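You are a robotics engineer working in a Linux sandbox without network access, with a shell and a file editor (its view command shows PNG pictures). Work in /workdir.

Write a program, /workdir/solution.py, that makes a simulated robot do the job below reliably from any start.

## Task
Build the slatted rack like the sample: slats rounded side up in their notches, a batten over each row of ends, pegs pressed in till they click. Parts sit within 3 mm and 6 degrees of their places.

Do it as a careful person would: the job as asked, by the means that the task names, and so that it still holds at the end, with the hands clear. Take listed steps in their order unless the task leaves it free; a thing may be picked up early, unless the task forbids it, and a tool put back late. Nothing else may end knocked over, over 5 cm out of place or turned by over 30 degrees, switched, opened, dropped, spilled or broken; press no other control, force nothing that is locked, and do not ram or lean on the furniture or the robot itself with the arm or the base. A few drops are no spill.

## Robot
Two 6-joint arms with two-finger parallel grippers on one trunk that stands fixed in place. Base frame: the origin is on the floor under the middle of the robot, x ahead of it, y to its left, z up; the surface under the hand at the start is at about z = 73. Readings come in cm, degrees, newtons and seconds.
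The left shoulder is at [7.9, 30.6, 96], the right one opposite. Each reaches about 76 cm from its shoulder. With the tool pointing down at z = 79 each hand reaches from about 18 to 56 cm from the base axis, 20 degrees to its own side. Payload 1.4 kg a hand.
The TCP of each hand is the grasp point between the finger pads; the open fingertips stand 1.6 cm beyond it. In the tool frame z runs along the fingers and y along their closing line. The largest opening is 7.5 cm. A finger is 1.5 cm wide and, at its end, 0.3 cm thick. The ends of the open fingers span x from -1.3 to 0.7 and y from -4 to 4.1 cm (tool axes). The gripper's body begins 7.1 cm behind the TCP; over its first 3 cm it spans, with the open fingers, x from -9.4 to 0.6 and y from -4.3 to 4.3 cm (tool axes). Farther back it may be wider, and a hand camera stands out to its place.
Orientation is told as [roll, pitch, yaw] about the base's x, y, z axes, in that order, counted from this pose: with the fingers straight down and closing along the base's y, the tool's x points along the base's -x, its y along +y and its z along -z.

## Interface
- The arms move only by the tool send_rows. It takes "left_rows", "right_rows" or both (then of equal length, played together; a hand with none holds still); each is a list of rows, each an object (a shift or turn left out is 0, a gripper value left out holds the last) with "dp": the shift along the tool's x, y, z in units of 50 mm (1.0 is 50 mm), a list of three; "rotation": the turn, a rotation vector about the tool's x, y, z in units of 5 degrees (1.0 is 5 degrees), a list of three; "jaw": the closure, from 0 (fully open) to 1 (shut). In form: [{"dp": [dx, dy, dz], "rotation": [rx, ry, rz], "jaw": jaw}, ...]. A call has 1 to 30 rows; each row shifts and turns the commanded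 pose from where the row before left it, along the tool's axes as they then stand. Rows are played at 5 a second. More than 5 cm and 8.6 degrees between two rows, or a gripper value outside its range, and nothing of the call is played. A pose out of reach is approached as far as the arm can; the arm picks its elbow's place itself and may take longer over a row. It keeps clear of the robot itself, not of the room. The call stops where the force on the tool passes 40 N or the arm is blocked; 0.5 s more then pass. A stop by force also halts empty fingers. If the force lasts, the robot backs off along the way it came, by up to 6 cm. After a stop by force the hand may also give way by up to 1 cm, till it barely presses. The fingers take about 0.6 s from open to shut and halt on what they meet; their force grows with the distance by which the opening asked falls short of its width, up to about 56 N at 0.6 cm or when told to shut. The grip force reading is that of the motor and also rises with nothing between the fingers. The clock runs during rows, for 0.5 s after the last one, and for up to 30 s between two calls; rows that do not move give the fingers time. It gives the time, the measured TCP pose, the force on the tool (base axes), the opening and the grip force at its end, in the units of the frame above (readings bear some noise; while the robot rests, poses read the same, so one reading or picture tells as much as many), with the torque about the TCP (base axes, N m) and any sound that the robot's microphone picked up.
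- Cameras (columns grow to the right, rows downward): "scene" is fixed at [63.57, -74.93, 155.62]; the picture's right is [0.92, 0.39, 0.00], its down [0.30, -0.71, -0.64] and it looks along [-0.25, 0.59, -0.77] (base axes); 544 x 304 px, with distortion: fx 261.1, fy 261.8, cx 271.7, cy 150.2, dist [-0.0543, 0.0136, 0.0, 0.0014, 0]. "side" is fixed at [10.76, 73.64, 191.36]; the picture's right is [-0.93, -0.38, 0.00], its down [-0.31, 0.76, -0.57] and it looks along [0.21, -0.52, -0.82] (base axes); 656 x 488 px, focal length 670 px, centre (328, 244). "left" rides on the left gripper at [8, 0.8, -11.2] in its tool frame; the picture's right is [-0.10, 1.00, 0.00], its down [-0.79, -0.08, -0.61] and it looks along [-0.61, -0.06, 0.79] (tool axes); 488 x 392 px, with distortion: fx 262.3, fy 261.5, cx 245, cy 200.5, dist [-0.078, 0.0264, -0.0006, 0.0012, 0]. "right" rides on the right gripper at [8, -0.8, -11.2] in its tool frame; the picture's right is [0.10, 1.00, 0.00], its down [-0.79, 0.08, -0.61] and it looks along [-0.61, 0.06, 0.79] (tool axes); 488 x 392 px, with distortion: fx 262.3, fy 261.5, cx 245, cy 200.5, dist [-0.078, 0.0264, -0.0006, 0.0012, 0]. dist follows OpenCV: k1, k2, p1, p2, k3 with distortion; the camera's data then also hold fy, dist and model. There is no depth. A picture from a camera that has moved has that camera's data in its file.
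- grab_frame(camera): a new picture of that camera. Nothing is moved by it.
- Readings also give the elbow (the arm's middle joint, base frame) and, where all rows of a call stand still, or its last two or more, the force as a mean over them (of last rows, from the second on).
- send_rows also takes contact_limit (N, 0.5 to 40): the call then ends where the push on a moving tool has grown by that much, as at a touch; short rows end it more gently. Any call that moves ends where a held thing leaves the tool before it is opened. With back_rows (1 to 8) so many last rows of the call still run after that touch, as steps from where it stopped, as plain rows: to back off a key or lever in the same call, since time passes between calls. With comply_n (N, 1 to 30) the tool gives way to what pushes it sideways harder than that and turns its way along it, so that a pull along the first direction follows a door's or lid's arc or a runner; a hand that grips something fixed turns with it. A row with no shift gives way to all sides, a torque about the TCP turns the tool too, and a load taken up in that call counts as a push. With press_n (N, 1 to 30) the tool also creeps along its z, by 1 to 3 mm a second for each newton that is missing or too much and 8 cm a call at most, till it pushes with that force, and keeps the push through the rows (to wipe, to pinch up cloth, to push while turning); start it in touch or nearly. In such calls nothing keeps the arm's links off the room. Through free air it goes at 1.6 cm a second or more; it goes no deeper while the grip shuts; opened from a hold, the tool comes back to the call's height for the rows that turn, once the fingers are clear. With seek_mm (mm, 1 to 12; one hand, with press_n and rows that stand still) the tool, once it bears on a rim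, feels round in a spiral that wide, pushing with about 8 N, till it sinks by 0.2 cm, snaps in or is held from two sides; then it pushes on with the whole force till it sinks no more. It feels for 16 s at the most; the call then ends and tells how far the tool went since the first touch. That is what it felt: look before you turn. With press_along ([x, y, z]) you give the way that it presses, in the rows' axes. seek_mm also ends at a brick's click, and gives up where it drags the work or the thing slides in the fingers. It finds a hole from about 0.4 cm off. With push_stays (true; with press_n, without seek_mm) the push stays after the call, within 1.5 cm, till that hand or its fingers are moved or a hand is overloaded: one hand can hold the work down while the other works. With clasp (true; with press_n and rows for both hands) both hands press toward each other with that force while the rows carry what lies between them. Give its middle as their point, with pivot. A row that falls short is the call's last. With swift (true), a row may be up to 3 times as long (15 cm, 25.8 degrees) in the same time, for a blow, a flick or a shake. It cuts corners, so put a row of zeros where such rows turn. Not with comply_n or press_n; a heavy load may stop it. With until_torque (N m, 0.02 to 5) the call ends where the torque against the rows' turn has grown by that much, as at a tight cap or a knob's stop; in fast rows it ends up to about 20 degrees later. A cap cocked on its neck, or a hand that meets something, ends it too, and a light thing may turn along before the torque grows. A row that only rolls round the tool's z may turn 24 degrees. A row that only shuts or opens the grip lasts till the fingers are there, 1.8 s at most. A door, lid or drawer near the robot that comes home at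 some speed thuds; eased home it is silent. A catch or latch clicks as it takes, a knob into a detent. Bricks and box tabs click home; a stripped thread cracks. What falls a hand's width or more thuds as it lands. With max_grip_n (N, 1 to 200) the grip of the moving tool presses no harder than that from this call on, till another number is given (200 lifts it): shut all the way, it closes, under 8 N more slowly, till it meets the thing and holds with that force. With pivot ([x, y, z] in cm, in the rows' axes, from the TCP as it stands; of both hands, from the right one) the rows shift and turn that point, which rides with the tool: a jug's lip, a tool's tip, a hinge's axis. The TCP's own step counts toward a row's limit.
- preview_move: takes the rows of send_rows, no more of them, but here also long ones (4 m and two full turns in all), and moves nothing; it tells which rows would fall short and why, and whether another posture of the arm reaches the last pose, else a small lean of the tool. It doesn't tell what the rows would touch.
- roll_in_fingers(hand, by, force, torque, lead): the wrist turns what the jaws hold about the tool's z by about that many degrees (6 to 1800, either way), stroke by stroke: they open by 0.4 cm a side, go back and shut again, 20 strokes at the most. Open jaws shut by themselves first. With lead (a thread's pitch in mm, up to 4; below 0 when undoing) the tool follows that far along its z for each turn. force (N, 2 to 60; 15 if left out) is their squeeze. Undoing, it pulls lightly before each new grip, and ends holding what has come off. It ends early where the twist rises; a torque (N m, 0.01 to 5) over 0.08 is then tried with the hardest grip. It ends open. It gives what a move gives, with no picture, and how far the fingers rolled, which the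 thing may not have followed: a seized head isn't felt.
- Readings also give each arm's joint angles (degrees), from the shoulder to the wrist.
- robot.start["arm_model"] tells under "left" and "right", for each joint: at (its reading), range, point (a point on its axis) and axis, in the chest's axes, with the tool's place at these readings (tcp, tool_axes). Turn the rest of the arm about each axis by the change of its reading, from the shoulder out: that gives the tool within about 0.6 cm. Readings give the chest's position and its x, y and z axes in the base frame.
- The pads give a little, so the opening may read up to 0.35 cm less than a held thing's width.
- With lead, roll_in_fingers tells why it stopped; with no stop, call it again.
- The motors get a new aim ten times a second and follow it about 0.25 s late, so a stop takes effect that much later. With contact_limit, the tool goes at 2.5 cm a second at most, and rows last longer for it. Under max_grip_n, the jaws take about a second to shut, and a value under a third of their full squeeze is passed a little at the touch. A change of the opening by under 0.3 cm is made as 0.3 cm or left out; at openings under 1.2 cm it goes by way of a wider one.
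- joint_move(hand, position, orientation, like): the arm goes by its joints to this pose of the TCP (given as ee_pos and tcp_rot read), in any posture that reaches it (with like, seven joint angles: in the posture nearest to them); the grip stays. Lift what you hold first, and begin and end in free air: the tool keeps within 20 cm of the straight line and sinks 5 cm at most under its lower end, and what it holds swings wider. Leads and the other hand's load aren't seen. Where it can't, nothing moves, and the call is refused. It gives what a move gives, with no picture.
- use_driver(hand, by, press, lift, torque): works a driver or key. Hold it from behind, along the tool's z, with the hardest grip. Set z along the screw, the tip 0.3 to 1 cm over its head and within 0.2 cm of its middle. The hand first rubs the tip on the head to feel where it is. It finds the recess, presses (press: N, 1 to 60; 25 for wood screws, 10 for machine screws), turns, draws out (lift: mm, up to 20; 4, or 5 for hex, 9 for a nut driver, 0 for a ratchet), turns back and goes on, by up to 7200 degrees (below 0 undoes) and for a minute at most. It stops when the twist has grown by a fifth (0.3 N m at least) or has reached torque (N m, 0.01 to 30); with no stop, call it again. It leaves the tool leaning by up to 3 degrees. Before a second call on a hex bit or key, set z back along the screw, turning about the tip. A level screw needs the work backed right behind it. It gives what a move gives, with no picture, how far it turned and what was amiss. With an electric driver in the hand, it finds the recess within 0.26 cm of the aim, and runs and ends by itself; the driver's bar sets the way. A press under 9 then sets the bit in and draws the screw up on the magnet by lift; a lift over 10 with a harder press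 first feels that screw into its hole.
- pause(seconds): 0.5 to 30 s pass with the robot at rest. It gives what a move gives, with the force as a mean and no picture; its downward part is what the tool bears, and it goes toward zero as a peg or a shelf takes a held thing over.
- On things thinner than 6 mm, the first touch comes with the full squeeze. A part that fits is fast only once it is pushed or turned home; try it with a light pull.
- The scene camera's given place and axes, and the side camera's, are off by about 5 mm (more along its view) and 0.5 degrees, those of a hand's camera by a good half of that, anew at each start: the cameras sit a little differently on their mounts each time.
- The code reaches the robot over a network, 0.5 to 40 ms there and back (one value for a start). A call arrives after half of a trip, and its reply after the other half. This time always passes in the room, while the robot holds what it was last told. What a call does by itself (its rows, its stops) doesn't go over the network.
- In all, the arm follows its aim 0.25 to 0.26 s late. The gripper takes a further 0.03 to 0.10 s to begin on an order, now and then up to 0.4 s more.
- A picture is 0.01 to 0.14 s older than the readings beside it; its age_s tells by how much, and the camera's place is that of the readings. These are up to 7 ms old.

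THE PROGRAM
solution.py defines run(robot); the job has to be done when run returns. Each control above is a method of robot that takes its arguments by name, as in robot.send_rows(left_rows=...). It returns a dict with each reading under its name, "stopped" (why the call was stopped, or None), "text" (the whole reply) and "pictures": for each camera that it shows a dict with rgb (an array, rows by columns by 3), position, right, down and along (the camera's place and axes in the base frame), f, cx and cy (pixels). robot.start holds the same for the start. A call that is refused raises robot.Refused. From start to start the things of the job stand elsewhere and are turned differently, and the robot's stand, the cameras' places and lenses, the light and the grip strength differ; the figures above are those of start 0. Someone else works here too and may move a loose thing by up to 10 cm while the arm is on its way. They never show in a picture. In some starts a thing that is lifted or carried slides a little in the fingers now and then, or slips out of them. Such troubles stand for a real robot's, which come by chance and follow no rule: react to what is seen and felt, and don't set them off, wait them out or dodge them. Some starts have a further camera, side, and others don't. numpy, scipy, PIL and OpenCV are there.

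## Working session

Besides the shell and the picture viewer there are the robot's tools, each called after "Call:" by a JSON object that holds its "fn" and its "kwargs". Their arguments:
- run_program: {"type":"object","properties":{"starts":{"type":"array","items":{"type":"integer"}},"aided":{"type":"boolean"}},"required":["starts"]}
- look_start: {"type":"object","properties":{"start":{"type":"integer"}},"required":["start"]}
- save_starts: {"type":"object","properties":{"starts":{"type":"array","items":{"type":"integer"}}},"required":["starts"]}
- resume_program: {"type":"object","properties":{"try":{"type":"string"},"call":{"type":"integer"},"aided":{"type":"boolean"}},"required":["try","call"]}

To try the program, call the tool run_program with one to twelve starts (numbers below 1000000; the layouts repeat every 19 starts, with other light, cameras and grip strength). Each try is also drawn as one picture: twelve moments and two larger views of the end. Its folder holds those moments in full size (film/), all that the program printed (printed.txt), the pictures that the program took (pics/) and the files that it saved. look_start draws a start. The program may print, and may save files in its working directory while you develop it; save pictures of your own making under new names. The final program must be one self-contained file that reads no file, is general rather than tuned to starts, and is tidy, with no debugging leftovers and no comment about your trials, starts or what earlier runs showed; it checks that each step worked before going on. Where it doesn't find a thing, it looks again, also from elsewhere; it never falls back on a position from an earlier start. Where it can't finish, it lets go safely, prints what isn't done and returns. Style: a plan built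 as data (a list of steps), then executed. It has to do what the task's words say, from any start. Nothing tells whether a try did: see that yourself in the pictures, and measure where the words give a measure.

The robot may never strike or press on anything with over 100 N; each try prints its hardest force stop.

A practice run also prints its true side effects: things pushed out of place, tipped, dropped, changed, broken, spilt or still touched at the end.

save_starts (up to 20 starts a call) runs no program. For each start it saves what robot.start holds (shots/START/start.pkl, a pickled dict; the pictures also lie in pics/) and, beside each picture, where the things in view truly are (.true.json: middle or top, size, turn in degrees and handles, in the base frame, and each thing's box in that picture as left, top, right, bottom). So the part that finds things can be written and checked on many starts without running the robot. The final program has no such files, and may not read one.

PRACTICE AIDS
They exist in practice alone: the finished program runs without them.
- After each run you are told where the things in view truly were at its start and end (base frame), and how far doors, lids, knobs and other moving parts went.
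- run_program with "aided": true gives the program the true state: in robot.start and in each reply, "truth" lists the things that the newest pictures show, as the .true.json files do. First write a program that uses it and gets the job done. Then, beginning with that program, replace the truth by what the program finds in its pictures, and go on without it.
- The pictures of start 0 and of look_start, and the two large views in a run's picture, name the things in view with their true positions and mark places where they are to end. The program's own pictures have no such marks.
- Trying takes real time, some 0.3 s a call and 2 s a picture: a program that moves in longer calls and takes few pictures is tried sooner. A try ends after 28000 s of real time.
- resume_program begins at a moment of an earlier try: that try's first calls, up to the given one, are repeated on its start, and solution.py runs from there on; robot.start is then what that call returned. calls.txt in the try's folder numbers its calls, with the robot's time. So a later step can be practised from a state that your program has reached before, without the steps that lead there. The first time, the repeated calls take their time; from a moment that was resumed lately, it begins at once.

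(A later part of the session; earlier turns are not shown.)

```bash
cd /workdir && cat src/e_bench.py
```

```text
# ---------------------------------------------------------------- the bench

class Place:
    """Where a part belongs, in the frame's axes."""

    def __init__(self, name, kind, where, rests_on=()):
        self.name, self.kind, self.pose, self.rests_on = name, kind, where, rests_on


SLAT_PLACES = [Place(f"slat {i + 1} from the right", kind, shift(0, y, NOTCH_FLOOR))
               for i, (kind, y) in enumerate(zip(PATTERN, NOTCH_Y))]
ROWS, SIDES = {"far": HOLE_X, "near": -HOLE_X}, {"right": -HOLE_Y, "left": HOLE_Y}
BATTEN_PLACES = [Place(f"{row} batten", "batten",
                       shift(x, 0, FRAME_TOP) @ turn("z", 90), SLAT_PLACES)
                 for row, x in ROWS.items()]
PEG_PLACES = [Place(f"{row} {side} peg", "peg",
                    shift(x, y, FRAME_TOP + BATTEN_TOP + PEG_HEAD) @ turn("y", 90), [batten])
              for batten, (row, x) in zip(BATTEN_PLACES, ROWS.items()) for side, y in SIDES.items()]
PLACES = SLAT_PLACES + BATTEN_PLACES + PEG_PLACES
RACK = Place("rack", "frame", np.eye(4))

TABLE_GUESS, WORK_AREA, CHART_CELL = 73.0, ((12, 85), (-70, 70)), 0.5
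LOW_CLUTTER, TALL_CLUTTER = 2.5, 4.0
DROOP = 0.05                     # how much lower a load may hang than it seems, per cm of it
FRAME_BARS = [((x, -17.6, 0), (x + 2.8, 17.6, FRAME_TOP)) for x in (-10, 7.2)]
FRAME_BARS += [((-10, y, 0), (10, y + 2.55, FRAME_TOP)) for y in (-17.6, 15.05)]
SAMPLE = [((x, -21, 0), (35, 21, top)) for x, top in ((11.5, 7), (15, 13), (19, 25))]


def skin(low, high, gap=1.6):
    """Points all over the faces of a box."""
    points = box(*(np.linspace(a, b, int((b - a) / gap) + 2) for a, b in zip(low, high)))
    return points[(np.isclose(points, low) | np.isclose(points, high)).any(1)]


HAND_BODY = np.vstack([skin((-9.4, -4.4, -13), (0.6, 4.4, -7)),          # gripper
                       skin((-9, -3.5, -27), (0, 3.5, -13), 4),          # wrist
                       skin((7, -2.2, -13.1), (9.8, 2.2, -10.3)),        # camera
                       skin((1, -1, -13), (6, 1, -11))])                 # its bracket
ONE_FINGER = Shape(finger_solids(0, FINGER)[:len(FINGER) - 1], (1, 1, 1), gap=0.6)


def finger_points(opening):
    points = np.vstack([ONE_FINGER.points, ONE_FINGER.corners]) + (0, opening / 2, 0)
    return np.vstack([points, points * (1, -1, 1)])


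def cells(points):
    """The indices of these points in the charts of the work area."""
    low, high = np.transpose(WORK_AREA)
    return tuple(((points[:, :2].clip(low, high - 1) - low) / CHART_CELL).round().astype(int).T)


class Room:
    """The obstacles on the bench as they stand now, but for those that are meant to be touched.

    A lane of some length may be kept free for drawing the rack nearer.
    """

    def __init__(self, bench, without=(), lane=0):
        boxes = [(bench.frame.pose, *bounds) for bounds in FRAME_BARS if bench.frame not in without]
        boxes += [(bench.site, *bounds) for bounds in SAMPLE]
        boxes += [(bench.frame.pose, (-11 - lane, -18.6, 0), (0, 18.6, 5))] * (lane > 0)
        boxes += [(thing.pose, thing.shape.corners.min(0), thing.shape.corners.max(0))
                  for thing in bench.things(without) if thing.kind != "frame"]
        poses, lows, highs = map(np.array, zip(*boxes))
        self.inverses = np.array([inverse(where) for where in poses])
        self.middles, self.halves = (highs + lows)[:, None] / 2, (highs - lows)[:, None] / 2
        self.table, self.clutter = bench.table, bench.clutter

    def solid_gap(self, points):
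        """How far the nearest of these points is from a known thing."""
        local = points @ self.inverses[:, :3, :3].transpose(0, 2, 1) + self.inverses[:, None, :3, 3]
        return outside(abs(local - self.middles) - self.halves)

    def thing_gap(self, thing):
        return self.solid_gap(apply(thing.pose, thing.shape.points[::4]))

    def clutter_gap(self, points, height=TALL_CLUTTER):
        """How far the nearest of these points is from what may be some other thing."""
        over = points[:, 2] - self.table - height
        return np.maximum(self.clutter[cells(points)], over).min()

    def gap(self, tool, opening, load=None):
        """The clearance of a hand with what it holds."""
        points = apply(tool, np.vstack([HAND_BODY, finger_points(opening)]))
        if load:
            held = apply(load.pose, load.shape.points[::4])
            droop = np.outer(norm(held, axis=1), (0, 0, DROOP))
            points = np.vstack([points, apply(tool, held) - droop])
        height = points[:, 2].min() - self.table
        return min(self.solid_gap(points), self.clutter_gap(points), height)


class Bench:
    """All that is known of the work: the frame, the parts built into it and the loose ones."""

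    def __init__(self, robot):
        self.arms = [Arm(robot, "right"), Arm(robot, "left")]
        self.frame, self.built, self.loose, self.clicked = None, {}, [], set()
        self.table, self.site, self.outline = TABLE_GUESS, None, None
        self.clutter = np.full(floor_grid(WORK_AREA, CHART_CELL, 0).shape[:2], np.inf)
        self.mirages, self.tries, self.laid_out = [], collections.Counter(), set()

    def things(self, without=()):
        built = [Thing(place.kind, self.frame.pose @ where)
                 for place, where in self.built.items() if place not in without]
        return [thing for thing in (self.frame, *built, *self.loose)
                if thing and thing not in without]

    def parts_on(self, place):
        """How many of the built-in parts hold down the one at a place."""
        return sum(place in other.rests_on for other in self.built)

    def level_frame(self):
        """Forgets the tilt that the frame seemed to have from the last hand pose."""
        self.frame.pose = self.lying("frame", *self.frame.centre[:2], heading(self.frame.pose)).pose

    def lying(self, kind, x, y, yaw):
        """A thing of this kind as it would lie on the table."""
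        rest = shift(z=0.96) @ turn("y", 6) if kind == "peg" else np.eye(4)
        return Thing(kind, shift(x, y, self.table) @ turn("z", yaw) @ rest)

    def resting(self, kind, x, y, yaw, without=()):
        """A thing of this kind as it would lie on, or lean against, the known things."""
        (low, high), eye = SHAPES[kind].bounds[0], np.array([x, y, self.table + 1000])
        under = box(np.linspace(low[0], high[0], 40) * 0.97, (low[1] / 2, high[1] / 2), [-1000])
        tops = 1000 * (1 - paint(self.things(without), eye, apply(turn("z", yaw), under))[0])
        slopes = np.linspace(-0.3, 0.3, 61) * (kind != "peg")
        lifts = (tops.clip(0) - slopes[:, None] * under[:, 0]).max(1)
        best = (lifts + 0.5 * abs(slopes)).argmin()
        tilt = turn("y", -np.degrees(np.arctan(slopes[best])))
        where = shift(z=lifts[best]) @ self.lying(kind, x, y, yaw).pose @ tilt
        return Thing(kind, where, astray=lifts[best] > 0.3 or self.is_in_frame(where[:3, 3]))

    def overstep(self, points):
        """How far the outermost of these points is beyond where the parts lay at first."""
        return (points[:, :2] @ self.outline[:, :2].T + self.outline[:, 2]).max()

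    def is_in_frame(self, point):
        return (abs(apply(inverse(self.frame.pose), point)[:2]) < FRAME_HALF).all()


# ---------------------------------------------------------------- getting about

MARGIN = 1.5


def route(room, arm, start, end, opening, detours=5):
    """Joint angles that lead from start to end, with detours over whatever is in the way."""
    def gap(q):
        return min(room.gap(arm.errors.tool(q), opening, arm.load), arm.base_gap(q, opening))

    path = np.linspace(start, end, 3 + int(abs(end - start).max() / 0.04))
    gaps = np.array([gap(q) for q in path])
    if gaps.min() > min(MARGIN, gaps[0], gaps[-1]) - 0.3:
        return [end]
    tool = arm.errors.tool(path[gaps.argmin()])
    inward = np.r_[arm.chain.points[0, :2] - tool[:2, 3], 0]
    lengths = (2, 4, 6, 9, 12, 16, 20) if detours else ()
    for length, share in itertools.product(lengths, (0, 0.5, 1, -1)):
        via = arm.joints_for(shift(*length * (share * inward / norm(inward) + (0, 0, 1))) @ tool)
        if via is not None and gap(via) > MARGIN + 1:
            return (route(room, arm, start, via, opening, detours - 1)
                    + route(room, arm, via, end, opening, detours - 1))
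    raise Setback(f"no free way for the {arm.side} arm")


def go(bench, arm, target, opening=None):
    """Takes an arm to a pose in free air. High up, it renews the command, which drifts in time."""
    goal = arm.joints_for(target)
    if goal is None:
        raise Setback(f"the {arm.side} arm does not reach")
    way = route(Room(bench), arm, arm.q, goal, max(arm.opening, opening or 0))
    arm.reach(way, EASY if arm.load else BRISK, opening)
    if target[2, 3] > bench.table + 14:
        arm.go_by_joints(arm.chain.forward(arm.aim))


def travel(bench, arm, target, opening=None):
    """Takes an arm to a pose in free air, after parking the other one."""
    for other in bench.arms:
        if other is not arm and norm(other.tool[:3, 3] - other.parking[:3, 3]) > 8:
            go(bench, other, other.parking)
    go(bench, arm, target, opening)


# ---------------------------------------------------------------- taking stock

LOOKOUTS = [[((27, 42, 95), 10, 3), ((42, 46, 97), 10, 12), ((54, 33, 96), 0, 28),
             ((40, 14, 97), -10, 12), ((27, 13, 95), -10, 3)],
            [((25, 52, 96), 35, 8), ((52, 50, 96), -10, 28), ((40, 30, 100), 0, 15),
             ((36, 2, 98), -30, 15), ((24, 22, 94), -25, 0)]]
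GAUGING = [((-12, 8, 13), 0, 15), ((-10, 14, 10), -25, 45), ((-8, 16, 13), -70, 15),
           ((-9, 20, 16), -35, 8)]
FIT_FLOOR = np.r_[[0.03] * 3, np.radians([0.12] * 3)]
SURE = 0.72


def sided(arm, position, yaw, lean):
    """A pose that is given for the left hand, mirrored for the right one."""
    return hand_pose(np.multiply(position, (1, arm.sign, 1)), yaw * arm.sign, lean)


def look_around(bench, lookouts):
    sights = []
    for arm in bench.arms:
        for lookout in lookouts:
            arm.reach([arm.joints_for(sided(arm, *lookout))], BRISK, opening=0)
            sights.append(arm.look())
        arm.reach([arm.joints_for(arm.parking)], BRISK)
    return sights


def weigh(sight, seen, floor):
    """A sighting for the calibration: the thing's pose in camera axes and the weights of it."""
    spread = np.linalg.inv(seen.certainty + 1e-6 * np.eye(6)) + np.diag(floor ** 2)
    weights = np.linalg.cholesky(np.linalg.inv(spread)).T
    return sight, seen.kind, inverse(sight.pose) @ seen.pose, weights


def calibrate(bench, sightings):
    """Finds the errors of the arms, and the frame's pose, with which all sightings agree."""
    start = shift(*bench.frame.centre[:2], TABLE_GUESS) @ turn("z", heading(bench.frame.pose))

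    def unpack(x):
        values = Errors.USUAL + x[4:].reshape(2, -1) * Errors.DOUBT
        return dict(zip(bench.arms, values)), start @ twist([*x[:3], 0, 0, x[3]])

    def misfit(x):
        values, frame = unpack(x)
        parts = [x[2:3], x[4:]]
        for sight, kind, seen, weights in sightings:
            errors, own, thing = sight.arm.errors, values[sight.arm], np.eye(4)
            if kind == "frame":
                thing = inverse(errors.tool(sight.q, sight.drive, own)) @ frame
            parts.append(weights @ untwist(inverse(errors.mount(own) @ seen) @ thing))
        return np.concatenate(parts)

    guess = [(arm.errors.values - Errors.USUAL) / Errors.DOUBT for arm in bench.arms]
    best = least_squares(misfit, np.r_[np.zeros(4), np.ravel(guess)],
                         loss="soft_l1", f_scale=2.5, max_nfev=15)
    values, bench.frame.pose = unpack(best.x)
    bench.table = bench.frame.centre[2]
    for arm in bench.arms:
        arm.errors.values = values[arm]


def held_things(sight):
    load = sight.arm.load
    return [Thing(load.kind, sight.tool @ load.pose)] if load else []


def fit_frame(bench, sight, guess, doubt, reach, riding=()):
    """Fits the frame from a guess of its pose, together with the parts at the riding places."""
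    parts = {place: Thing(place.kind, guess @ where) for place, where in bench.built.items()}
    riders = [parts.pop(place) for place in riding if place in parts]
    others = [*parts.values(), *bench.loose, *held_things(sight)]
    return fit([sight], Thing("frame", guess), others, doubt, reach, riders)


def seek_frame(bench, sight, doubt):
    """The frame as one sight shows it: where it was, or else wherever its colour is."""
    def guesses():
        if bench.frame:
            yield bench.frame.pose
        for lift in (0, -3, 3) if doubt > 0.5 else [0]:
            for x, y, yaw, _ in spot([sight], [likeness(sight, "frame")], "frame", [],
                                     bench.table + 2.5 + lift, ((30, 75), (-30, 30)), 1):
                yield shift(z=lift) @ bench.lying("frame", x, y, yaw).pose

    fits = (fit_frame(bench, sight, guess, doubt * np.repeat([1, 3], 3), 14 * doubt + 4)
            for guess in guesses())
    return best_of(fits, 0.6) or Thing("frame", np.eye(4))


def find_frame(bench, sights, doubt, least):
    """Looks for the frame in each sight by itself; gives the sights with what they show."""
    found = [(sight, seek_frame(bench, sight, doubt)) for sight in sights]
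    found = [(sight, seen) for sight, seen in found if seen.score > least]
    if not found:
        raise Setback("the frame is not to be seen")
    bench.frame = Thing("frame", best_of(seen for _, seen in found).pose)
    return found


def anchored(bench, sights):
    """Finds the frame anew; gives the sights that show it, placed so that they agree on it."""
    found = find_frame(bench, sights, 0.4, 0.25)
    bench.level_frame()
    found = [(sight, seen) for sight, seen in found if norm(seen.centre - bench.frame.centre) < 1]
    if not found:
        raise Setback("the frame does not seem to lie on the table")
    for sight, seen in found:
        sight.pose = bench.frame.pose @ inverse(seen.pose) @ sight.pose
    return [sight for sight, _ in found]


def gauge_arms(bench, sights):
    """Calibrates both arms from these sights and from close looks at the frame and the fingers."""
    sightings = [weigh(sight, seen, FIT_FLOOR) for sight, seen in find_frame(bench, sights, 1, 0.5)]
    calibrate(bench, sightings)
    for arm, near_frame in itertools.product(bench.arms, GAUGING):
        bench.site = bench.frame.pose
        target = shift(*bench.frame.centre) @ sided(arm, *near_frame)
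        q = arm.joints_for(target)
        if q is None or arm.slack(q) < 6 or Room(bench).gap(target, FULL_OPENING) < 3:
            continue
        travel(bench, arm, target, FULL_OPENING)
        sight = arm.look()
        frame = seek_frame(bench, sight, 1)
        sight.hidden = sight.cover([])
        tips = fit([sight], Thing("fingertips", sight.tool), [], np.repeat([0.3, 0.4], 3), 14)
        sightings += [weigh(sight, seen, FIT_FLOOR * looseness)
                      for seen, looseness in ((frame, 1), (tips, 2)) if seen.score > 0.5]
        calibrate(bench, sightings)
    for arm in bench.arms:
        if sum(sight.arm is arm and kind == "frame" for sight, kind, *_ in sightings) < 3:
            raise Setback(f"the {arm.side} camera sees too little of the frame")


def best_sights(sights, thing):
    """The two sights that should show a thing best."""
    def merit(sight):
        corners = apply(inverse(sight.pose) @ thing.pose, thing.shape.corners)
        return sight.shows(corners).mean() ** 3 / norm(corners.mean(0))

    return sorted(sights, key=merit)[-2:]


def best_fit(sights, thing, others, doubt, reach):
    """A thing as it is fitted in the better of its two best sights, if it has its hue there.

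    The sides of a long part count for something even if its ends are not made out.
    """
    def fitted(sight):
        seen = fit([sight], thing, others, doubt, reach)
        if not thing.kind.endswith("peg"):
            seen.score = max(seen.score, seen.share - 0.35)
        seen.score *= min(1, 2 * presence(sight, seen, others))
        return seen

    return best_of(map(fitted, best_sights(sights, thing)))


def lying_doubt(thing, slip):
    """How far a loose thing may be from where it is thought to be."""
    height, roll, tilt = (0.5, 5, 2) if thing.astray else (0.3, 0.7, 0.7)
    return slip, slip, height, roll, 6 if thing.kind == "peg" else tilt, 10 * slip


def likely_poses(bench, place):
    """The poses in which a part that was built in may be found, the likeliest first."""
    poses = [bench.built[place]]
    if place.kind == "peg":
        return poses + [shift(z=height) @ place.pose for height in (0, 0.6, 1.2, 1.7)]
    if place.kind == "batten":
        poses.append(place.pose)
        for angle, sign, end in itertools.product(np.arange(3.5, 22, 3.5), (1, -1), SIDES.values()):
            poses.append(place.pose @ shift(end) @ turn("z", sign * angle) @ shift(-end))
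    return poses


def see_built(bench, sights, place, doubt, reach, least=0.3):
    """Notes how a part lies at its place; tells whether it was seen there, borne by the frame."""
    others = bench.things([place]) + held_things(sights[0])
    guesses = (Thing(place.kind, bench.frame.pose @ where) for where in likely_poses(bench, place))
    seen = best_of((best_fit(sights, guess, others, doubt, reach) for guess in guesses), 0.65)
    note("built", name=place.name, score=seen.score)
    if seen.score <= least or not (bench.is_in_frame(seen.centre) or bench.parts_on(place)):
        return False
    bench.built[place] = inverse(bench.frame.pose) @ seen.pose
    return True


CHECKS = {"batten": ((0.4, 0.4, 0.03, 0.1, 0.1, 1.5), 10), "peg": ((0.2, 0.1, 0.1, 1, 1, 1), 7)}
SLAT_CHECK = (0.05, 0.07, 0.1, 1, 0.3, 0.2), 4


def check_built_parts(bench, sights):
    """Strikes off the built-in parts that are free and gone, and notes pegs that stand in holes."""
    for place in [place for place in SLAT_PLACES + BATTEN_PLACES if place in bench.built]:
        seen = see_built(bench, sights, place, *CHECKS.get(place.kind, SLAT_CHECK))
        if not seen and not bench.parts_on(place):
            del bench.built[place]
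    for place in PEG_PLACES:
        if place.rests_on[0] in bench.built and place not in bench.clicked:
            least = 0.55 if place in bench.built else 0.68
            bench.built.setdefault(place, place.pose)
            if not see_built(bench, sights, place, *CHECKS["peg"], least):
                del bench.built[place]


def chart_colour(bench, sights):
    """Where the work area shows something coloured that is not a known part."""
    grid = floor_grid(WORK_AREA, CHART_CELL, bench.table + 1.5)
    tints = [norm(hues(sight.image) - TABLE_HUE, axis=2) - 0.45 for sight in sights]
    charts = np.array([chart(*pair, grid, bench.things()) for pair in zip(sights, tints)])
    return ((charts > 0).sum(0) > 2 * (charts < 0).sum(0)).astype(np.uint8)


def chart_clutter(bench, sights):
    """Maps how far each spot of the table is outside of the things that are no parts."""
    coloured = cv2.morphologyEx(chart_colour(bench, sights), cv2.MORPH_OPEN, np.ones((4, 4)))
    inside, outside = (cv2.distanceTransform(m, cv2.DIST_L2, 3) for m in (coloured, 1 - coloured))
    bench.clutter = (outside - inside) * CHART_CELL


def loose_guesses(bench, sights, kind, most):
    """Where things of a kind seem to lie: on the table and, once work has begun, on the frame."""
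    known, maps = bench.things(), [likeness(sight, kind) for sight in sights]
    for *where, likelihood in spot(sights, maps, kind, known, bench.table + 0.8, WORK_AREA, most):
        yield bench.lying(kind, *where), likelihood
    if bench.outline is not None:
        maps = [novelty(sight, kind, known) for sight in sights]
        region = bench.frame.centre[:2, None] + ((-30, 25), (-38, 38))
        for height in bench.table + np.array([2.2, 3.7, 5]):
            for *where, likelihood in spot(sights, maps, kind, [], height, region, most):
                guess = bench.resting(kind, *where)
                if guess.astray and abs(guess.centre[2] + 0.6 - height) < 1.1:
                    yield guess, likelihood


def list_loose_parts(bench, sights):
    """Lists as many things of each kind as are still wanted, scored by how sure they are."""
    crowded = cv2.blur(chart_colour(bench, sights).astype(np.float32), (15, 15))
    for kind in ("batten", "green slat", "pale slat", "peg"):
        wanted, found = sum(p.kind == kind and p not in bench.built for p in PLACES), []
        if not wanted:
            continue
        for guess, likelihood in loose_guesses(bench, sights, kind, 2 * wanted + 1):
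            behind, aside, _ = apply(inverse(bench.site), guess.centre)
            if crowded[cells(guess.centre[None])] > 0.8 or (behind > 11.5 and abs(aside) < 21):
                continue
            guesses = [guess]
            if kind == "peg" and not guess.astray:
                guesses.append(bench.lying("standing peg", *guess.centre[:2], 0))
            seen = best_of((best_fit(sights, thing, bench.things(), lying_doubt(thing, 1), 7)
                            for thing in guesses), 0.7)
            note("spotted", kind=seen.kind, at=guess.centre, likelihood=likelihood, score=seen.score)
            misled = sum(is_same(old, seen, 2) for old in bench.mirages)
            score, astray = likelihood * (0.5 + seen.score), guess.astray or seen.kind != kind
            if score * 0.75 ** (misled * astray) > 0.4:
                found.append(Thing(seen.kind, seen.pose, score * 0.75 ** misled, astray))
        for thing in sorted(found, key=lambda thing: -thing.score):
            if wanted and not any(is_same(thing, other, 1.2) for other in bench.loose):
                bench.loose.append(thing)
                wanted -= 1


def is_same(one, other, tolerance):
    apart = apply(inverse(one.pose), other.centre) / (1 if one.kind == "peg" else 3, 1, 1)
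    return one.kind == other.kind and norm(apart) < tolerance


def mark_strays(bench):
    """Marks the loose parts that overlap others; a batten squarely on the slats counts as laid."""
    for thing in sorted(bench.loose, key=lambda thing: -thing.centre[0]):
        resting = bench.resting(thing.kind, *thing.centre[:2], heading(thing.pose), [thing])
        if resting.astray and not thing.astray:
            thing.pose, thing.astray = resting.pose, True
        holes = apply(inverse(bench.frame.pose) @ thing.pose, BATTEN_HOLES)
        free = [place for place in BATTEN_PLACES if place not in bench.built]
        if thing.kind == "batten" and all(place in bench.built for place in SLAT_PLACES):
            if (abs(abs(holes) - (0, HOLE_Y, FRAME_TOP)) < (10.5, 2, 0.6)).all():
                bench.loose.remove(thing)
                move_holes(bench, free[0], holes[holes[:, 1].argsort()])


def take_stock(bench):
    """Looks the table over, from other places too if need be, till all parts are surely found."""
    sights = []
    for lookouts in LOOKOUTS:
        sights += look_around(bench, lookouts)
        bench.loose = []
        if bench.outline is None:
            gauge_arms(bench, sights)
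        for sight in sights:
            sight.place()
        check_built_parts(bench, anchored(bench, sights))
        list_loose_parts(bench, sights)
        mark_strays(bench)
        chart_clutter(bench, sights)
        sure = [thing for thing in bench.loose if thing.score > SURE]
        if bench.outline is None:
            corners = np.vstack([apply(t.pose, t.shape.corners) for t in (bench.frame, *sure)])
            bench.outline = ConvexHull(corners[:, :2]).equations
        if len(sure) + len(bench.built) == len(PLACES):
            return
```

```bash
cd /workdir && sed -n 1,520p src/f_steps.py
```

```text
# ---------------------------------------------------------------- taking and putting down

HOVER, SPARE = 4.5, 1.3
SLIDES = 0, -0.7, 0.7, -1.4, 1.4, -2.1, 2.1, -2.8, 2.8
TIPS, FINGER_ENDS = np.array([(0, 0, 1.6), (3, 0, 1.6), (0, 3, 1.6)]), box((-1.1, 0.6), [0], [1.6])
WRIST_AND_TIPS = np.vstack([TIPS, (0, 0, -15)])
SLAT_EDGES = box((-SLAT_HALF, SLAT_HALF), (-0.5, 0.5), [0])
TIPPING = 54                     # degrees of roll that take a slat off its side


class Grip:
    """A way to take a lying thing: where along it, and how the hand is turned and leant.

    The fingertips go to a height above the thing's origin. A grip that is askew turns the thing.
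    """

    def __init__(self, width, along, yaw, lean, height, cost, skew=0):
        self.width, self.pad, self.yaw, self.lean = width, np.array([along, 0, 0]), yaw, lean
        self.height, self.cost, self.skew = height, cost, skew
        self.opening = width + SPARE + abs(skew) / 16

    def tool(self, thing):
        tool = hand_pose((0, 0, 0), heading(thing.pose) + self.yaw + self.skew, self.lean)
        lowest, pad = apply(tool, ONE_FINGER.corners)[:, 2].min(), apply(thing.pose, self.pad)
        tool[:3, 3] = pad - apply(tool, (-0.2, 0, 0.9))
        tool[2, 3] = pad[2] + self.height - lowest
        return tool

    def swung(self, thing, share=1):
        """The thing as the closing fingers turn it."""
        pad = apply(thing.pose, self.pad)
        swing = shift(*pad) @ turn("z", share * self.skew) @ shift(*-pad)
        return Thing(thing.kind, swing @ thing.pose)

    def load(self, thing, tool=None):
        """The thing in tool axes, once the closing fingers have squared and centred it."""
        held = inverse(self.tool(thing) if tool is None else tool) @ self.swung(thing).pose
        held[1, :3] = held[1, :3].round()
        rotation = squared_up(held[:3, :3])
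        return Thing(thing.kind, pose(rotation, (held[0, 3], -rotation[1] @ self.pad, held[2, 3])))


def slat_grips(width, ends):
    """Grips near the end that points to the camera, so that the slat stays in view."""
    return [Grip(width, sign * along, yaw, lean, 0.1,
                 cost + abs(lean - 22) ** 2 / 60 + abs(skew) / 2, skew)
            for sign, yaw in ((-1, 0), (1, 180)) for along, cost, skew in ends
            for lean in (12, 22, 32, 42, 50)]


SLAT_KINDS = ("green slat", "pale slat")
GRIPS = {kind: slat_grips(WIDTH[kind], ((4, 0, 0), (5, 1, 0), (7.5, 5, 0))) for kind in SLAT_KINDS}
GRIPS["batten"] = [Grip(WIDTH["batten"], along, yaw, lean, 0.2, abs(lean - 20) / 10)
                   for along, yaw in ((-10.5, 0), (10.5, 180)) for lean in (10, 20, 30, 40)]
GRIPS["peg"] = [Grip(WIDTH["peg"], -0.45, yaw, lean, -0.85, cost)
                for yaw, lean, cost in ((180, -39, 0), (180, -30, 1), (180, -10, 3), (180, 10, 5),
                                        (0, -30, 5), (0, -10, 3), (0, 10, 3), (0, 30, 5))]
# Grips that serve only to lay a thing elsewhere.
ROUGH_GRIPS = {kind: slat_grips(WIDTH[kind], ((0, 0, 0), (7.5, 5, 25), (7.5, 5, -25)))
               for kind in SLAT_KINDS}
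ROUGH_GRIPS["batten"] = [Grip(WIDTH["batten"], along, yaw, lean, 0.2, 5)
                         for along in (-5, 0, 5) for yaw in (0, 180) for lean in (0, 20, 40)]
ROUGH_GRIPS["peg"] = [Grip(WIDTH["peg"], -0.45, 180, 30, -0.85, 5)]
ROUGH_GRIPS["peg"] += [Grip(PEG_HEAD + PEG_TIP, (PEG_TIP - PEG_HEAD) / 2, yaw, lean, -0.7, 18)
                       for yaw in (90, 270) for lean in (-10, 10, 25, 38)]
ROUGH_GRIPS["peg"] += [Grip(2 * PEG_SHANK, 2.1, yaw, lean, -0.65, 21)
                       for yaw, lean in ((0, -30), (0, -10), (0, 10), (180, 30))]


def above(where, height=HOVER):
    return shift(z=height) @ where


def cheapest(options):
    """The option with the least cost (its first entry), or None if none is possible."""
    return min((o for o in options if o and o[0] < np.inf), key=lambda o: o[0], default=None)


def strain(arm, room, tool, opening, fine=False):
    """How awkward a pose is for an arm, the more so if it failed there; infinite if impossible.

    Fine work wants a well bent elbow.
    """
    q = arm.joints_for(tool)
    if q is None:
        return np.inf
    body, fingers = apply(tool, HAND_BODY), apply(tool, finger_points(opening))
    body_gap = min(room.solid_gap(body), body[:, 2].min() - room.table)
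    finger_gap = room.solid_gap(fingers)
    if body_gap < 0.4 or finger_gap < 0.05 or (hovering := arm.joints_for(above(tool))) is None:
        return np.inf
    base_gap = min(arm.base_gap(q, opening), arm.base_gap(hovering, opening))
    if base_gap < 0.3:
        return np.inf
    cramp = max(0, 9 - min(arm.slack(q), arm.slack(hovering) + 2)) ** 2 / 5
    cramp += fine * max(0, 65 - np.degrees(q[2])) ** 2 / 25
    tightness = 3 * max(0, 1 - body_gap) + 8 * max(0, 0.4 - finger_gap) + 5 * max(0, 2 - base_gap)
    clutter = sum(weight * np.clip(0.6 - room.clutter_gap(np.vstack([body, fingers]), top), 0, 2.5)
                  for weight, top in ((14, LOW_CLUTTER), (4, TALL_CLUTTER)))
    apart = [norm(apply(tool - old, WRIST_AND_TIPS), axis=1).max() for old in arm.tried]
    failures = 6 * np.exp(-(np.array(apart) / 3) ** 2).sum()
    return cramp + tightness + clutter + failures


def takes(room, thing, ways):
    """Those of the ways (cost, arm, grip) in which a thing can be taken, with their whole cost."""
    for cost, arm, grip in ways:
        cost += strain(arm, room, grip.tool(thing), grip.opening)
        if grip.skew and cost < np.inf:
            cost += 30 * any(room.thing_gap(grip.swung(thing, s)) < 1 for s in (0.4, 0.8, 1.2))
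        if cost < np.inf:
            yield cost, arm, grip


def see_loose(bench, arm, thing, slip):
    """Looks at a loose thing and notes where it lies; gives the sight and what it shows."""
    sight, others = arm.look(), bench.things([thing])
    poses = [thing.pose @ shift(slide) for slide in ((0, 1.2, -1.2) if slip > 0.3 else [0])]
    if thing.astray:
        poses.append(bench.lying(thing.kind, *thing.centre[:2], heading(thing.pose)).pose)
    kinds = [thing.kind] + ["edgewise slat"] * (thing.kind == "green slat")
    doubt, reach = lying_doubt(thing, slip), 20 if slip > 0.3 else 7
    seen = best_of((best_fit([sight], Thing(kind, where), others, doubt, reach)
                    for kind in kinds for where in poses), 0.7)
    if seen.score < (0.25 if thing.kind == "peg" else 0.35):
        bench.mirages.append(thing)
        raise Setback(f"the {thing.kind} is not where it was")
    thing.pose = seen.pose
    return sight, seen


def slat_roll(looks):
    """By how many degrees a slat is rolled off its flat side: only its rounded one has rings."""
    right, middle, left = np.max([ring_marks(*look) for look in looks], axis=0)
    note("rings", marks=np.array([right, middle, left]))
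    if middle > 0.09:
        return 0
    return 180 if max(left, right) < 0.09 else 90 if right > left else -90


def look_from_aside(bench, arm, peg, grip):
    """A sight of a peg from across its axis, if the arm gets there."""
    def vantage(yaw, lean):
        return hand_pose(peg.centre + (0, 0, 5.5), heading(peg.pose) + yaw, lean)

    def cost(yaw, lean):
        slant = 6 * abs(np.cos(np.radians(yaw))) - np.cos(np.radians(yaw - grip.yaw))
        return strain(arm, room, vantage(yaw, lean), grip.opening) + abs(lean - 25) / 8 + slant

    room, yaws = Room(bench), (50, 70, 90, 110, 130, -50, -70, -90, -110, -130)
    best = cheapest((cost(*way), *way) for way in itertools.product(yaws, (10, 25)))
    if best:
        travel(bench, arm, vantage(*best[1:]), grip.opening)
        return [arm.look()]
    return []


def tilt_of(peg):
    return -np.degrees(np.arcsin(peg.pose[2, 0]))


def peg_rest(bench, peg, asides):
    """The tilt of a peg as seen from aside: on its head alone, on its tip too, or over an edge."""
    guesses = (Thing("peg", peg.pose @ turn("y", rest - tilt_of(peg))) for rest in PEG_RESTS)
    fits = [fit(asides, guess, bench.things([peg]), (0.4, 0.4, 0.4, 0.7, 6, 0.7), 10)
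            for guess in guesses if asides]
    seen = best_of([Thing("peg", peg.pose, 0.3), *fits])
    note("rest", top=tilt_of(peg), aside=[(round(tilt_of(f), 1), round(f.score, 2)) for f in fits], at=peg.centre)
    tilt = 1.15 * tilt_of(seen)
    return tilt if tilt > PEG_RESTS[1] + 5 else min(PEG_RESTS, key=lambda rest: abs(rest - tilt))


def rest_peg(peg, tilt, sight, floor):
    """Corrects what one sight tells badly, a peg's tilt and distance, by how it rests."""
    height = floor - apply(turn("y", tilt), peg.shape.solids[0])[:, 2].min()
    ray = peg.centre - sight.pose[:3, 3]
    lifted = shift(*ray / ray[2] * (height - peg.centre[2])) @ peg.pose
    peg.pose = lifted @ turn("y", tilt - tilt_of(peg))


def shuts_on(arm, load, width, excess=0.25, gently=False):
    """Shuts the fingers on a load; opens them again unless they meet something of its width."""
    opening, arm.load = arm.opening, load
    if gently:
        arm.grip(0, max_grip_n=3)
    arm.grip(0, max_grip_n=200)
    if not -0.5 < arm.opening - width < excess:
        arm.load = None
        arm.grip(opening)
    return arm.load is not None


def lowered(arm, tool, depth):
    """A pose up to this much lower, as far as the robot would let the hand come near its base."""
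    for sink in np.arange(depth, 0, -0.1):
        q = arm.joints_for(above(tool, -sink - 0.5))
        if q is not None and arm.base_gap(q, arm.opening) > 0:
            return above(tool, -sink)
    return tool


def take(bench, arm, thing, grip):
    """Lifts a loose thing; gives its roll. A slat that has some is held by its upper half."""
    is_peg = thing.kind == "peg"
    arm.tried.append(grip.tool(thing))
    asides = look_from_aside(bench, arm, thing, grip) if is_peg else []
    travel(bench, arm, above(grip.tool(thing)), grip.opening)
    looks = [see_loose(bench, arm, thing, 0.7)]
    if Room(bench, [thing]).solid_gap(apply(grip.tool(thing), HAND_BODY)) < 0.1:
        raise Setback(f"the hand has no room at the {thing.kind}")
    arm.move([above(grip.tool(thing), 2.4)], EASY)
    looks.append(see_loose(bench, arm, thing, 0.3))
    tool, roll = grip.tool(thing), slat_roll(looks) if thing.kind in SLAT_KINDS else 0
    arm.settle(above(tool, 0.5), TIPS, 0.2)
    depth = 0.7 if is_peg else 0.4 if thing.astray or roll else 0
    arm.move([lowered(arm, tool, depth)], touching=True)
    if arm.upthrust > (6 if roll else 10):
        arm.push(TIPS[0], 4)
    if is_peg and not thing.astray:
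        floor = apply(arm.tool, FINGER_ENDS)[:, 2].min()
        rest_peg(thing, peg_rest(bench, thing, asides), looks[1][0], floor)
    if roll:
        arm.move([above(arm.tool, (SLAT_TOP if roll == 180 else grip.width) / 2)])
    widths = (SLAT_TOP, grip.width) if roll else (grip.width, 0.25)
    if not shuts_on(arm, grip.load(thing, arm.tool), *widths, gently=grip.skew):
        raise Setback(f"the fingers missed the {thing.kind}")
    bench.loose.remove(thing)
    arm.load = grip.load(thing, arm.tool)
    arm.move([above(tool, 1), above(tool)], 0.3, touching=thing.astray)
    return roll


def pick(bench, arm, thing, grip):
    """Takes a loose thing. A slat that is found off its flat side is rolled over instead."""
    for rolls in range(6):
        roll = take(bench, arm, thing, grip)
        if not roll:
            break
        thing = roll_over(bench, arm, roll)
    if roll or rolls:
        raise Setback(f"a {thing.kind} lay off its flat side")
    see_load(bench, arm, arm.look(), settled=False)


def see_load(bench, arm, sight, settled=True):
    """Notes how the load lies in the fingers, seeking along it if it seems to have slid.

    Tells whether it was seen, as far as it should be in view.
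    """
    def slid_by(length):
        guess = Thing(held.kind, held.pose @ shift(length))
        slid = fit([sight], guess, others, (0.3, 0.1, 0.05, 0.5, 0.15, 0.5), 10)
        slid.score *= 0.75 if length else 1
        return slid

    held, others = Thing(arm.load.kind, sight.tool @ arm.load.pose), bench.things()
    seen = fit([sight], held, others, (0.1, 0.03, 0.1, 0.3, 0.5, 0.1), 4) if settled else held
    if settled and seen.certainty is None:
        return True
    if seen.score < 0.6:
        slid = best_of(map(slid_by, SLIDES), 0.6)
        seen = slid if slid.score > seen.score + 0.1 else seen
    if held.kind == "peg":
        camera = sight.pose[:3, 3]
        ray = seen.centre - camera
        seen.pose[:3, 3] = camera + ray * norm(held.centre - camera) / norm(ray)
    if seen.score > 0.2:
        arm.load.pose = inverse(sight.tool) @ seen.pose
    return seen.score > 0.2


def open_up(arm, spare=SPARE):
    arm.load = None
    arm.grip(arm.opening + 0.1 + spare)


def lift_off(arm):
    arm.move([above(arm.tool, 1.8), above(arm.tool)], 0.3, touching=True)


def laying(bench, load, spot):
    """The tool's pose when it lays its load down as the thing at a spot lies."""
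    tool = spot.pose @ inverse(load.pose)
    points = apply(tool, np.vstack([apply(load.pose, load.shape.corners), FINGER_ENDS]))
    return above(tool, bench.table - points[:, 2].min())


def put_down(bench, arm, tool):
    """Lays the load on the table, and lets go of it even if it meets the table early."""
    travel(bench, arm, above(tool))
    try:
        arm.move([above(tool, 0.6)], 0.3, touching=True)
        arm.move([above(tool, -0.1)], touching=True)
        bench.loose.append(Thing(arm.load.kind, arm.tool @ arm.load.pose, 1.0))
    finally:
        open_up(arm)
    lift_off(arm)


def free_spots(bench, room, kind, near, gaps=(2, 0.7)):
    """A thing of this kind laid in turn at each free spot, the roomy and near ones first."""
    spots = floor_grid(WORK_AREA, 4, 1).reshape(-1, 3)
    spots = spots[(spots @ bench.outline.T).max(1) < -3, :2]
    spots = spots[norm(spots - near[:2], axis=1).argsort()]
    for gap, (x, y), yaw in itertools.product(gaps, spots, range(0, 360, 30)):
        thing = bench.lying(kind, x, y, yaw)
        points = apply(thing.pose, thing.shape.points[::4])
        if bench.overstep(points) < 0 and not bench.is_in_frame(thing.centre):
            if min(room.thing_gap(thing), room.clutter_gap(points)) > gap:
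                yield thing


def lay_aside(bench, arm):
    """Puts what an arm holds on a free spot of the table nearby, flat if the hand can do that."""
    room, options = Room(bench), []
    for flat in free_spots(bench, room, arm.load.kind, arm.tool[:3, 3]):
        aslant = Thing(flat.kind, hand_pose(flat.centre, heading(flat.pose), 15) @ arm.load.pose)
        for cost, spot in ((20, aslant), (0, flat)):
            tool = laying(bench, arm.load, spot)
            options.append((cost + strain(arm, room, tool, arm.opening + SPARE, fine=True), tool))
        if options[-1][0] < 5:
            break
    best = cheapest(options)
    if not best:
        raise Setback(f"there is no room to put the {arm.load.kind} down")
    put_down(bench, arm, best[1])


def roll_over(bench, arm, roll):
    """Stands a slat on an edge, with the hand rolled so that it tips over as the grip eases.

    Gives the slat as it should then lie.
    """
    def release(spot):
        tool = spot.pose @ turn("x", -np.sign(roll) * TIPPING) @ inverse(arm.load.pose)
        lowest = min(apply(tool, edges)[:, 2].min(), apply(tool, HAND_BODY)[:, 2].min() - 0.6)
        return above(tool, bench.table - lowest)

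    room, opening, options = Room(bench), arm.opening + SPARE, []
    edges = apply(arm.load.pose, SLAT_EDGES * (1, arm.opening, 1))
    for spot in free_spots(bench, room, arm.load.kind, arm.tool[:3, 3]):
        tools = (release(spot) @ shift(z=-back) for back in (0, 3))
        options.append((max(strain(arm, room, tool, opening) for tool in tools), spot))
        if options[-1][0] < 6:
            break
    best = cheapest(options)
    if not best:
        raise Setback(f"there is no room to roll the {arm.load.kind} over")
    spot, tool = best[1], release(best[1])
    travel(bench, arm, above(tool))
    arm.move([above(tool, 0.6)], 0.3, touching=True)
    arm.move([above(tool, -0.4)], touching=True)
    arm.grip(0, max_grip_n=2)
    open_up(arm)
    arm.move([tool @ shift(z=-3)], touching=True)
    lift_off(arm)
    bench.loose.append(Thing(spot.kind, spot.pose @ shift(y=np.sign(roll)), 1.0))
    return bench.loose[-1]


def any_ways(bench, room, thing):
    """The ways (cost, arm, grip) to take a thing only to lay it elsewhere, the cheapest first."""
    ways = [(grip.cost / 3, arm, grip) for arm in bench.arms
            for grip in GRIPS[thing.kind] + ROUGH_GRIPS[thing.kind]]
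    return sorted(takes(room, thing, ways), key=lambda way: way[0])


def topple(bench, peg):
    """Pushes over a peg that stands on its head, with the side of the shut fingers."""
    def stroke(yaw, side):
        return [hand_pose(peg.centre + (0, 0, 4.4), yaw, 15) @ shift(y=side * y) for y in (-2, 3)]

    def cost(arm, yaw, side):
        start, end = stroke(yaw, side)
        landing = (peg.centre + end[:3, 3] - start[:3, 3] + (0, 0, 1))[None]
        space = min(room.solid_gap(landing), room.clutter_gap(landing), -bench.overstep(landing), 6)
        return strain(arm, room, start, 0) + strain(arm, room, end, 0) - space

    room = Room(bench, [peg])
    ways = itertools.product(bench.arms, range(-90, 91, 30), (1, -1))
    best = cheapest((cost(*way), *way) for way in ways)
    if best:
        _, arm, yaw, side = best
        travel(bench, arm, above(stroke(yaw, side)[0]), 0)
        see_loose(bench, arm, peg, 0.7)
        start, end = stroke(yaw, side)
        arm.move([start, end, above(end)], 0.3, touching=True)
        raise Setback("a peg stood on its head")


def put_right(bench, _):
    """Takes the topmost of the parts that are astray and lays it on the table."""
    thing = max((thing for thing in bench.loose if thing.astray), key=lambda t: t.centre[2])
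    if thing.kind == "standing peg":
        topple(bench, thing)
    else:
        for _, arm, grip in any_ways(bench, Room(bench, [thing]), thing):
            note("stray", kind=thing.kind, at=thing.centre, yaw=grip.yaw, lean=grip.lean)
            pick(bench, arm, thing, grip)
            return lay_aside(bench, arm)
    bench.mirages.append(thing)
    raise Setback(f"a {thing.kind} lies where the fingers cannot take it")


def handier_spot(bench, thing, wanted, lane):
    """The cheapest way (cost, arm, grip, thing, spot) to lay a thing where a wanted way takes it.

    The next best spot is one where the wanted arm can take it somehow, to lay it anew.
    """
    def laid_at(spot, cost, arm, grip):
        tool = laying(bench, grip.load(thing), spot)
        return cost + strain(arm, room, tool, grip.opening), arm, grip

    room, later = Room(bench, [thing]), Room(bench, [thing], lane)
    ways, options = any_ways(bench, room, thing)[:6], []
    somehow = [(wanted[0][0] + 25, wanted[0][1], grip) for grip in GRIPS[thing.kind]]
    front = apply(bench.frame.pose, (-FRAME_HALF[0] - 5, 0, 0))
    for spot in itertools.islice(free_spots(bench, room, thing.kind, front, [2]), 900 * bool(ways)):
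        then = cheapest(takes(later, spot, wanted)) if later.thing_gap(spot) > 1.9 else None
        extras = [option[0] - ways[0][0] - wanted[0][0] for option in options]
        if not then and min(extras, default=np.inf) > 28:
            then = cheapest(takes(room, spot, somehow))
        first = then and cheapest(laid_at(spot, *way) for way in ways)
        if first:
            options.append((first[0] + then[0], *first[1:], thing, spot))
        if sum(extra < 10 for extra in extras) > 8:
            break
    return cheapest(options)


def best_seat(bench, arm, room, seats, load):
    """The seat (of the pairs of cost and pose) to which an arm best brings a load."""
    def effort(seat):
        tool = bench.frame.pose @ seat @ inverse(load.pose)
        return strain(arm, room, tool, WIDTH[load.kind], fine=load.kind == "peg")

    return cheapest((cost + effort(seat), seat) for cost, seat in seats)


def seating_ways(bench, kind, seats):
    """The ways (cost, arm, grip) to bring a part to a seat however it rests, cheapest first."""
    room, rests = Room(bench, bench.loose), PEG_RESTS if kind == "peg" else [0]
    ways = []
    for arm, grip in itertools.product(bench.arms, GRIPS[kind]):
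        loads = (grip.load(Thing(kind, turn("y", rest))) for rest in rests)
        options = [best_seat(bench, arm, room, seats, load) for load in loads]
        if all(options):
            ways.append((grip.cost + max(cost for cost, _ in options), arm, grip))
    return sorted(ways, key=lambda way: way[0])


def make_handy(bench, parts, wanted, lane=0):
    """The best way (arm, grip, thing) to take one of these parts; it is laid anew if that pays."""
    def direct_ways(rank, thing):
        room = Room(bench, [thing], lane)
        if not lane or room.thing_gap(thing) > 1.2:
            for cost, arm, grip in takes(room, thing, wanted):
                yield cost + 2 * rank + 20 * (thing.score < SURE), arm, grip, thing

    for relays in range(4):
        way, relay = cheapest(way for part in enumerate(parts) for way in direct_ways(*part)), None
        if wanted and (not way or way[0] > wanted[0][0] + 10 + 10 * relays):
            relay = cheapest(handier_spot(bench, thing, wanted[:5], lane) for thing in parts[-2:])
        if way and not (relay and relay[0] + 8 < way[0]):
            note("fetch", side=way[1].side, cost=way[0], least=wanted[0][0], along=way[2].pad[0], yaw=way[2].yaw, lean=way[2].lean, at=way[3].centre, lane=lane)
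            return way[1:]
        if not relay:
            break
        _, arm, grip, thing, spot = relay
        note("relay", side=arm.side, cost=relay[0], direct=way and way[0], yaw=grip.yaw, lean=grip.lean, skew=grip.skew, at=thing.centre, to=spot.centre, heading=heading(spot.pose))
        pick(bench, arm, thing, grip)
        put_down(bench, arm, laying(bench, arm.load, spot))
        parts = [bench.loose[-1]]
    for thing in parts:
        if thing.kind != "peg" and Room(bench, bench.loose).thing_gap(thing) < 1.5:
            push_clear(bench, thing)
    raise Setback("no part can be brought to its place")


def loose_parts(bench, kind):
    """The loose parts of a kind, from right to left."""
    return sorted((thing for thing in bench.loose if thing.kind == kind), key=lambda t: t.centre[1])


def fetch(bench, kind, seats):
    """Takes a part so that one of the seats is in reach; gives the arm and the seat."""
    arm, grip, thing = make_handy(bench, loose_parts(bench, kind), seating_ways(bench, kind, seats))
    pick(bench, arm, thing, grip)
    seat = best_seat(bench, arm, Room(bench), seats, arm.load)
    if not seat:
        raise Setback(f"the {kind} lies badly in the fingers")
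    arm.tried.append(holding_at(bench, arm, seat[1]))
    return arm, seat[1]


# ---------------------------------------------------------------- working by eye

FRAME_SLIPS = [shift(x, y) for x, y in ((0, 0), (1, 0), (-1, 0), (0, 1), (0, -1), (2, 0), (-2, 0))]
FRAME_SLIPS += [shift(x) @ turn("z", yaw) for x in (0, 1.5, -1.5) for yaw in (4, -4)]


def see_frame(bench, sight, moved=None):
    """Fits the frame, together with the battens on it but for one that may have been moved."""
    def slipped(slip):
        seen = fit_frame(bench, sight, bench.frame.pose @ slip,
                         (0.5, 0.5, 0.4, 1.2, 1.2, 1.2), 10, riding)
        seen.score *= 1 if slip is FRAME_SLIPS[0] else 0.75
        return seen

    riding = [place for place in BATTEN_PLACES if place is not moved or bench.parts_on(place) == 2]
    seen = best_of(map(slipped, FRAME_SLIPS), 0.42)
    if seen.score < 0.25:
        raise Setback("the frame is not where it was")
    bench.frame.pose = seen.pose


def watch(bench, arm):
    """Looks at the frame and the load together; gives the load's pose in the frame's axes."""
    sight = arm.look()
    see_frame(bench, sight)
```

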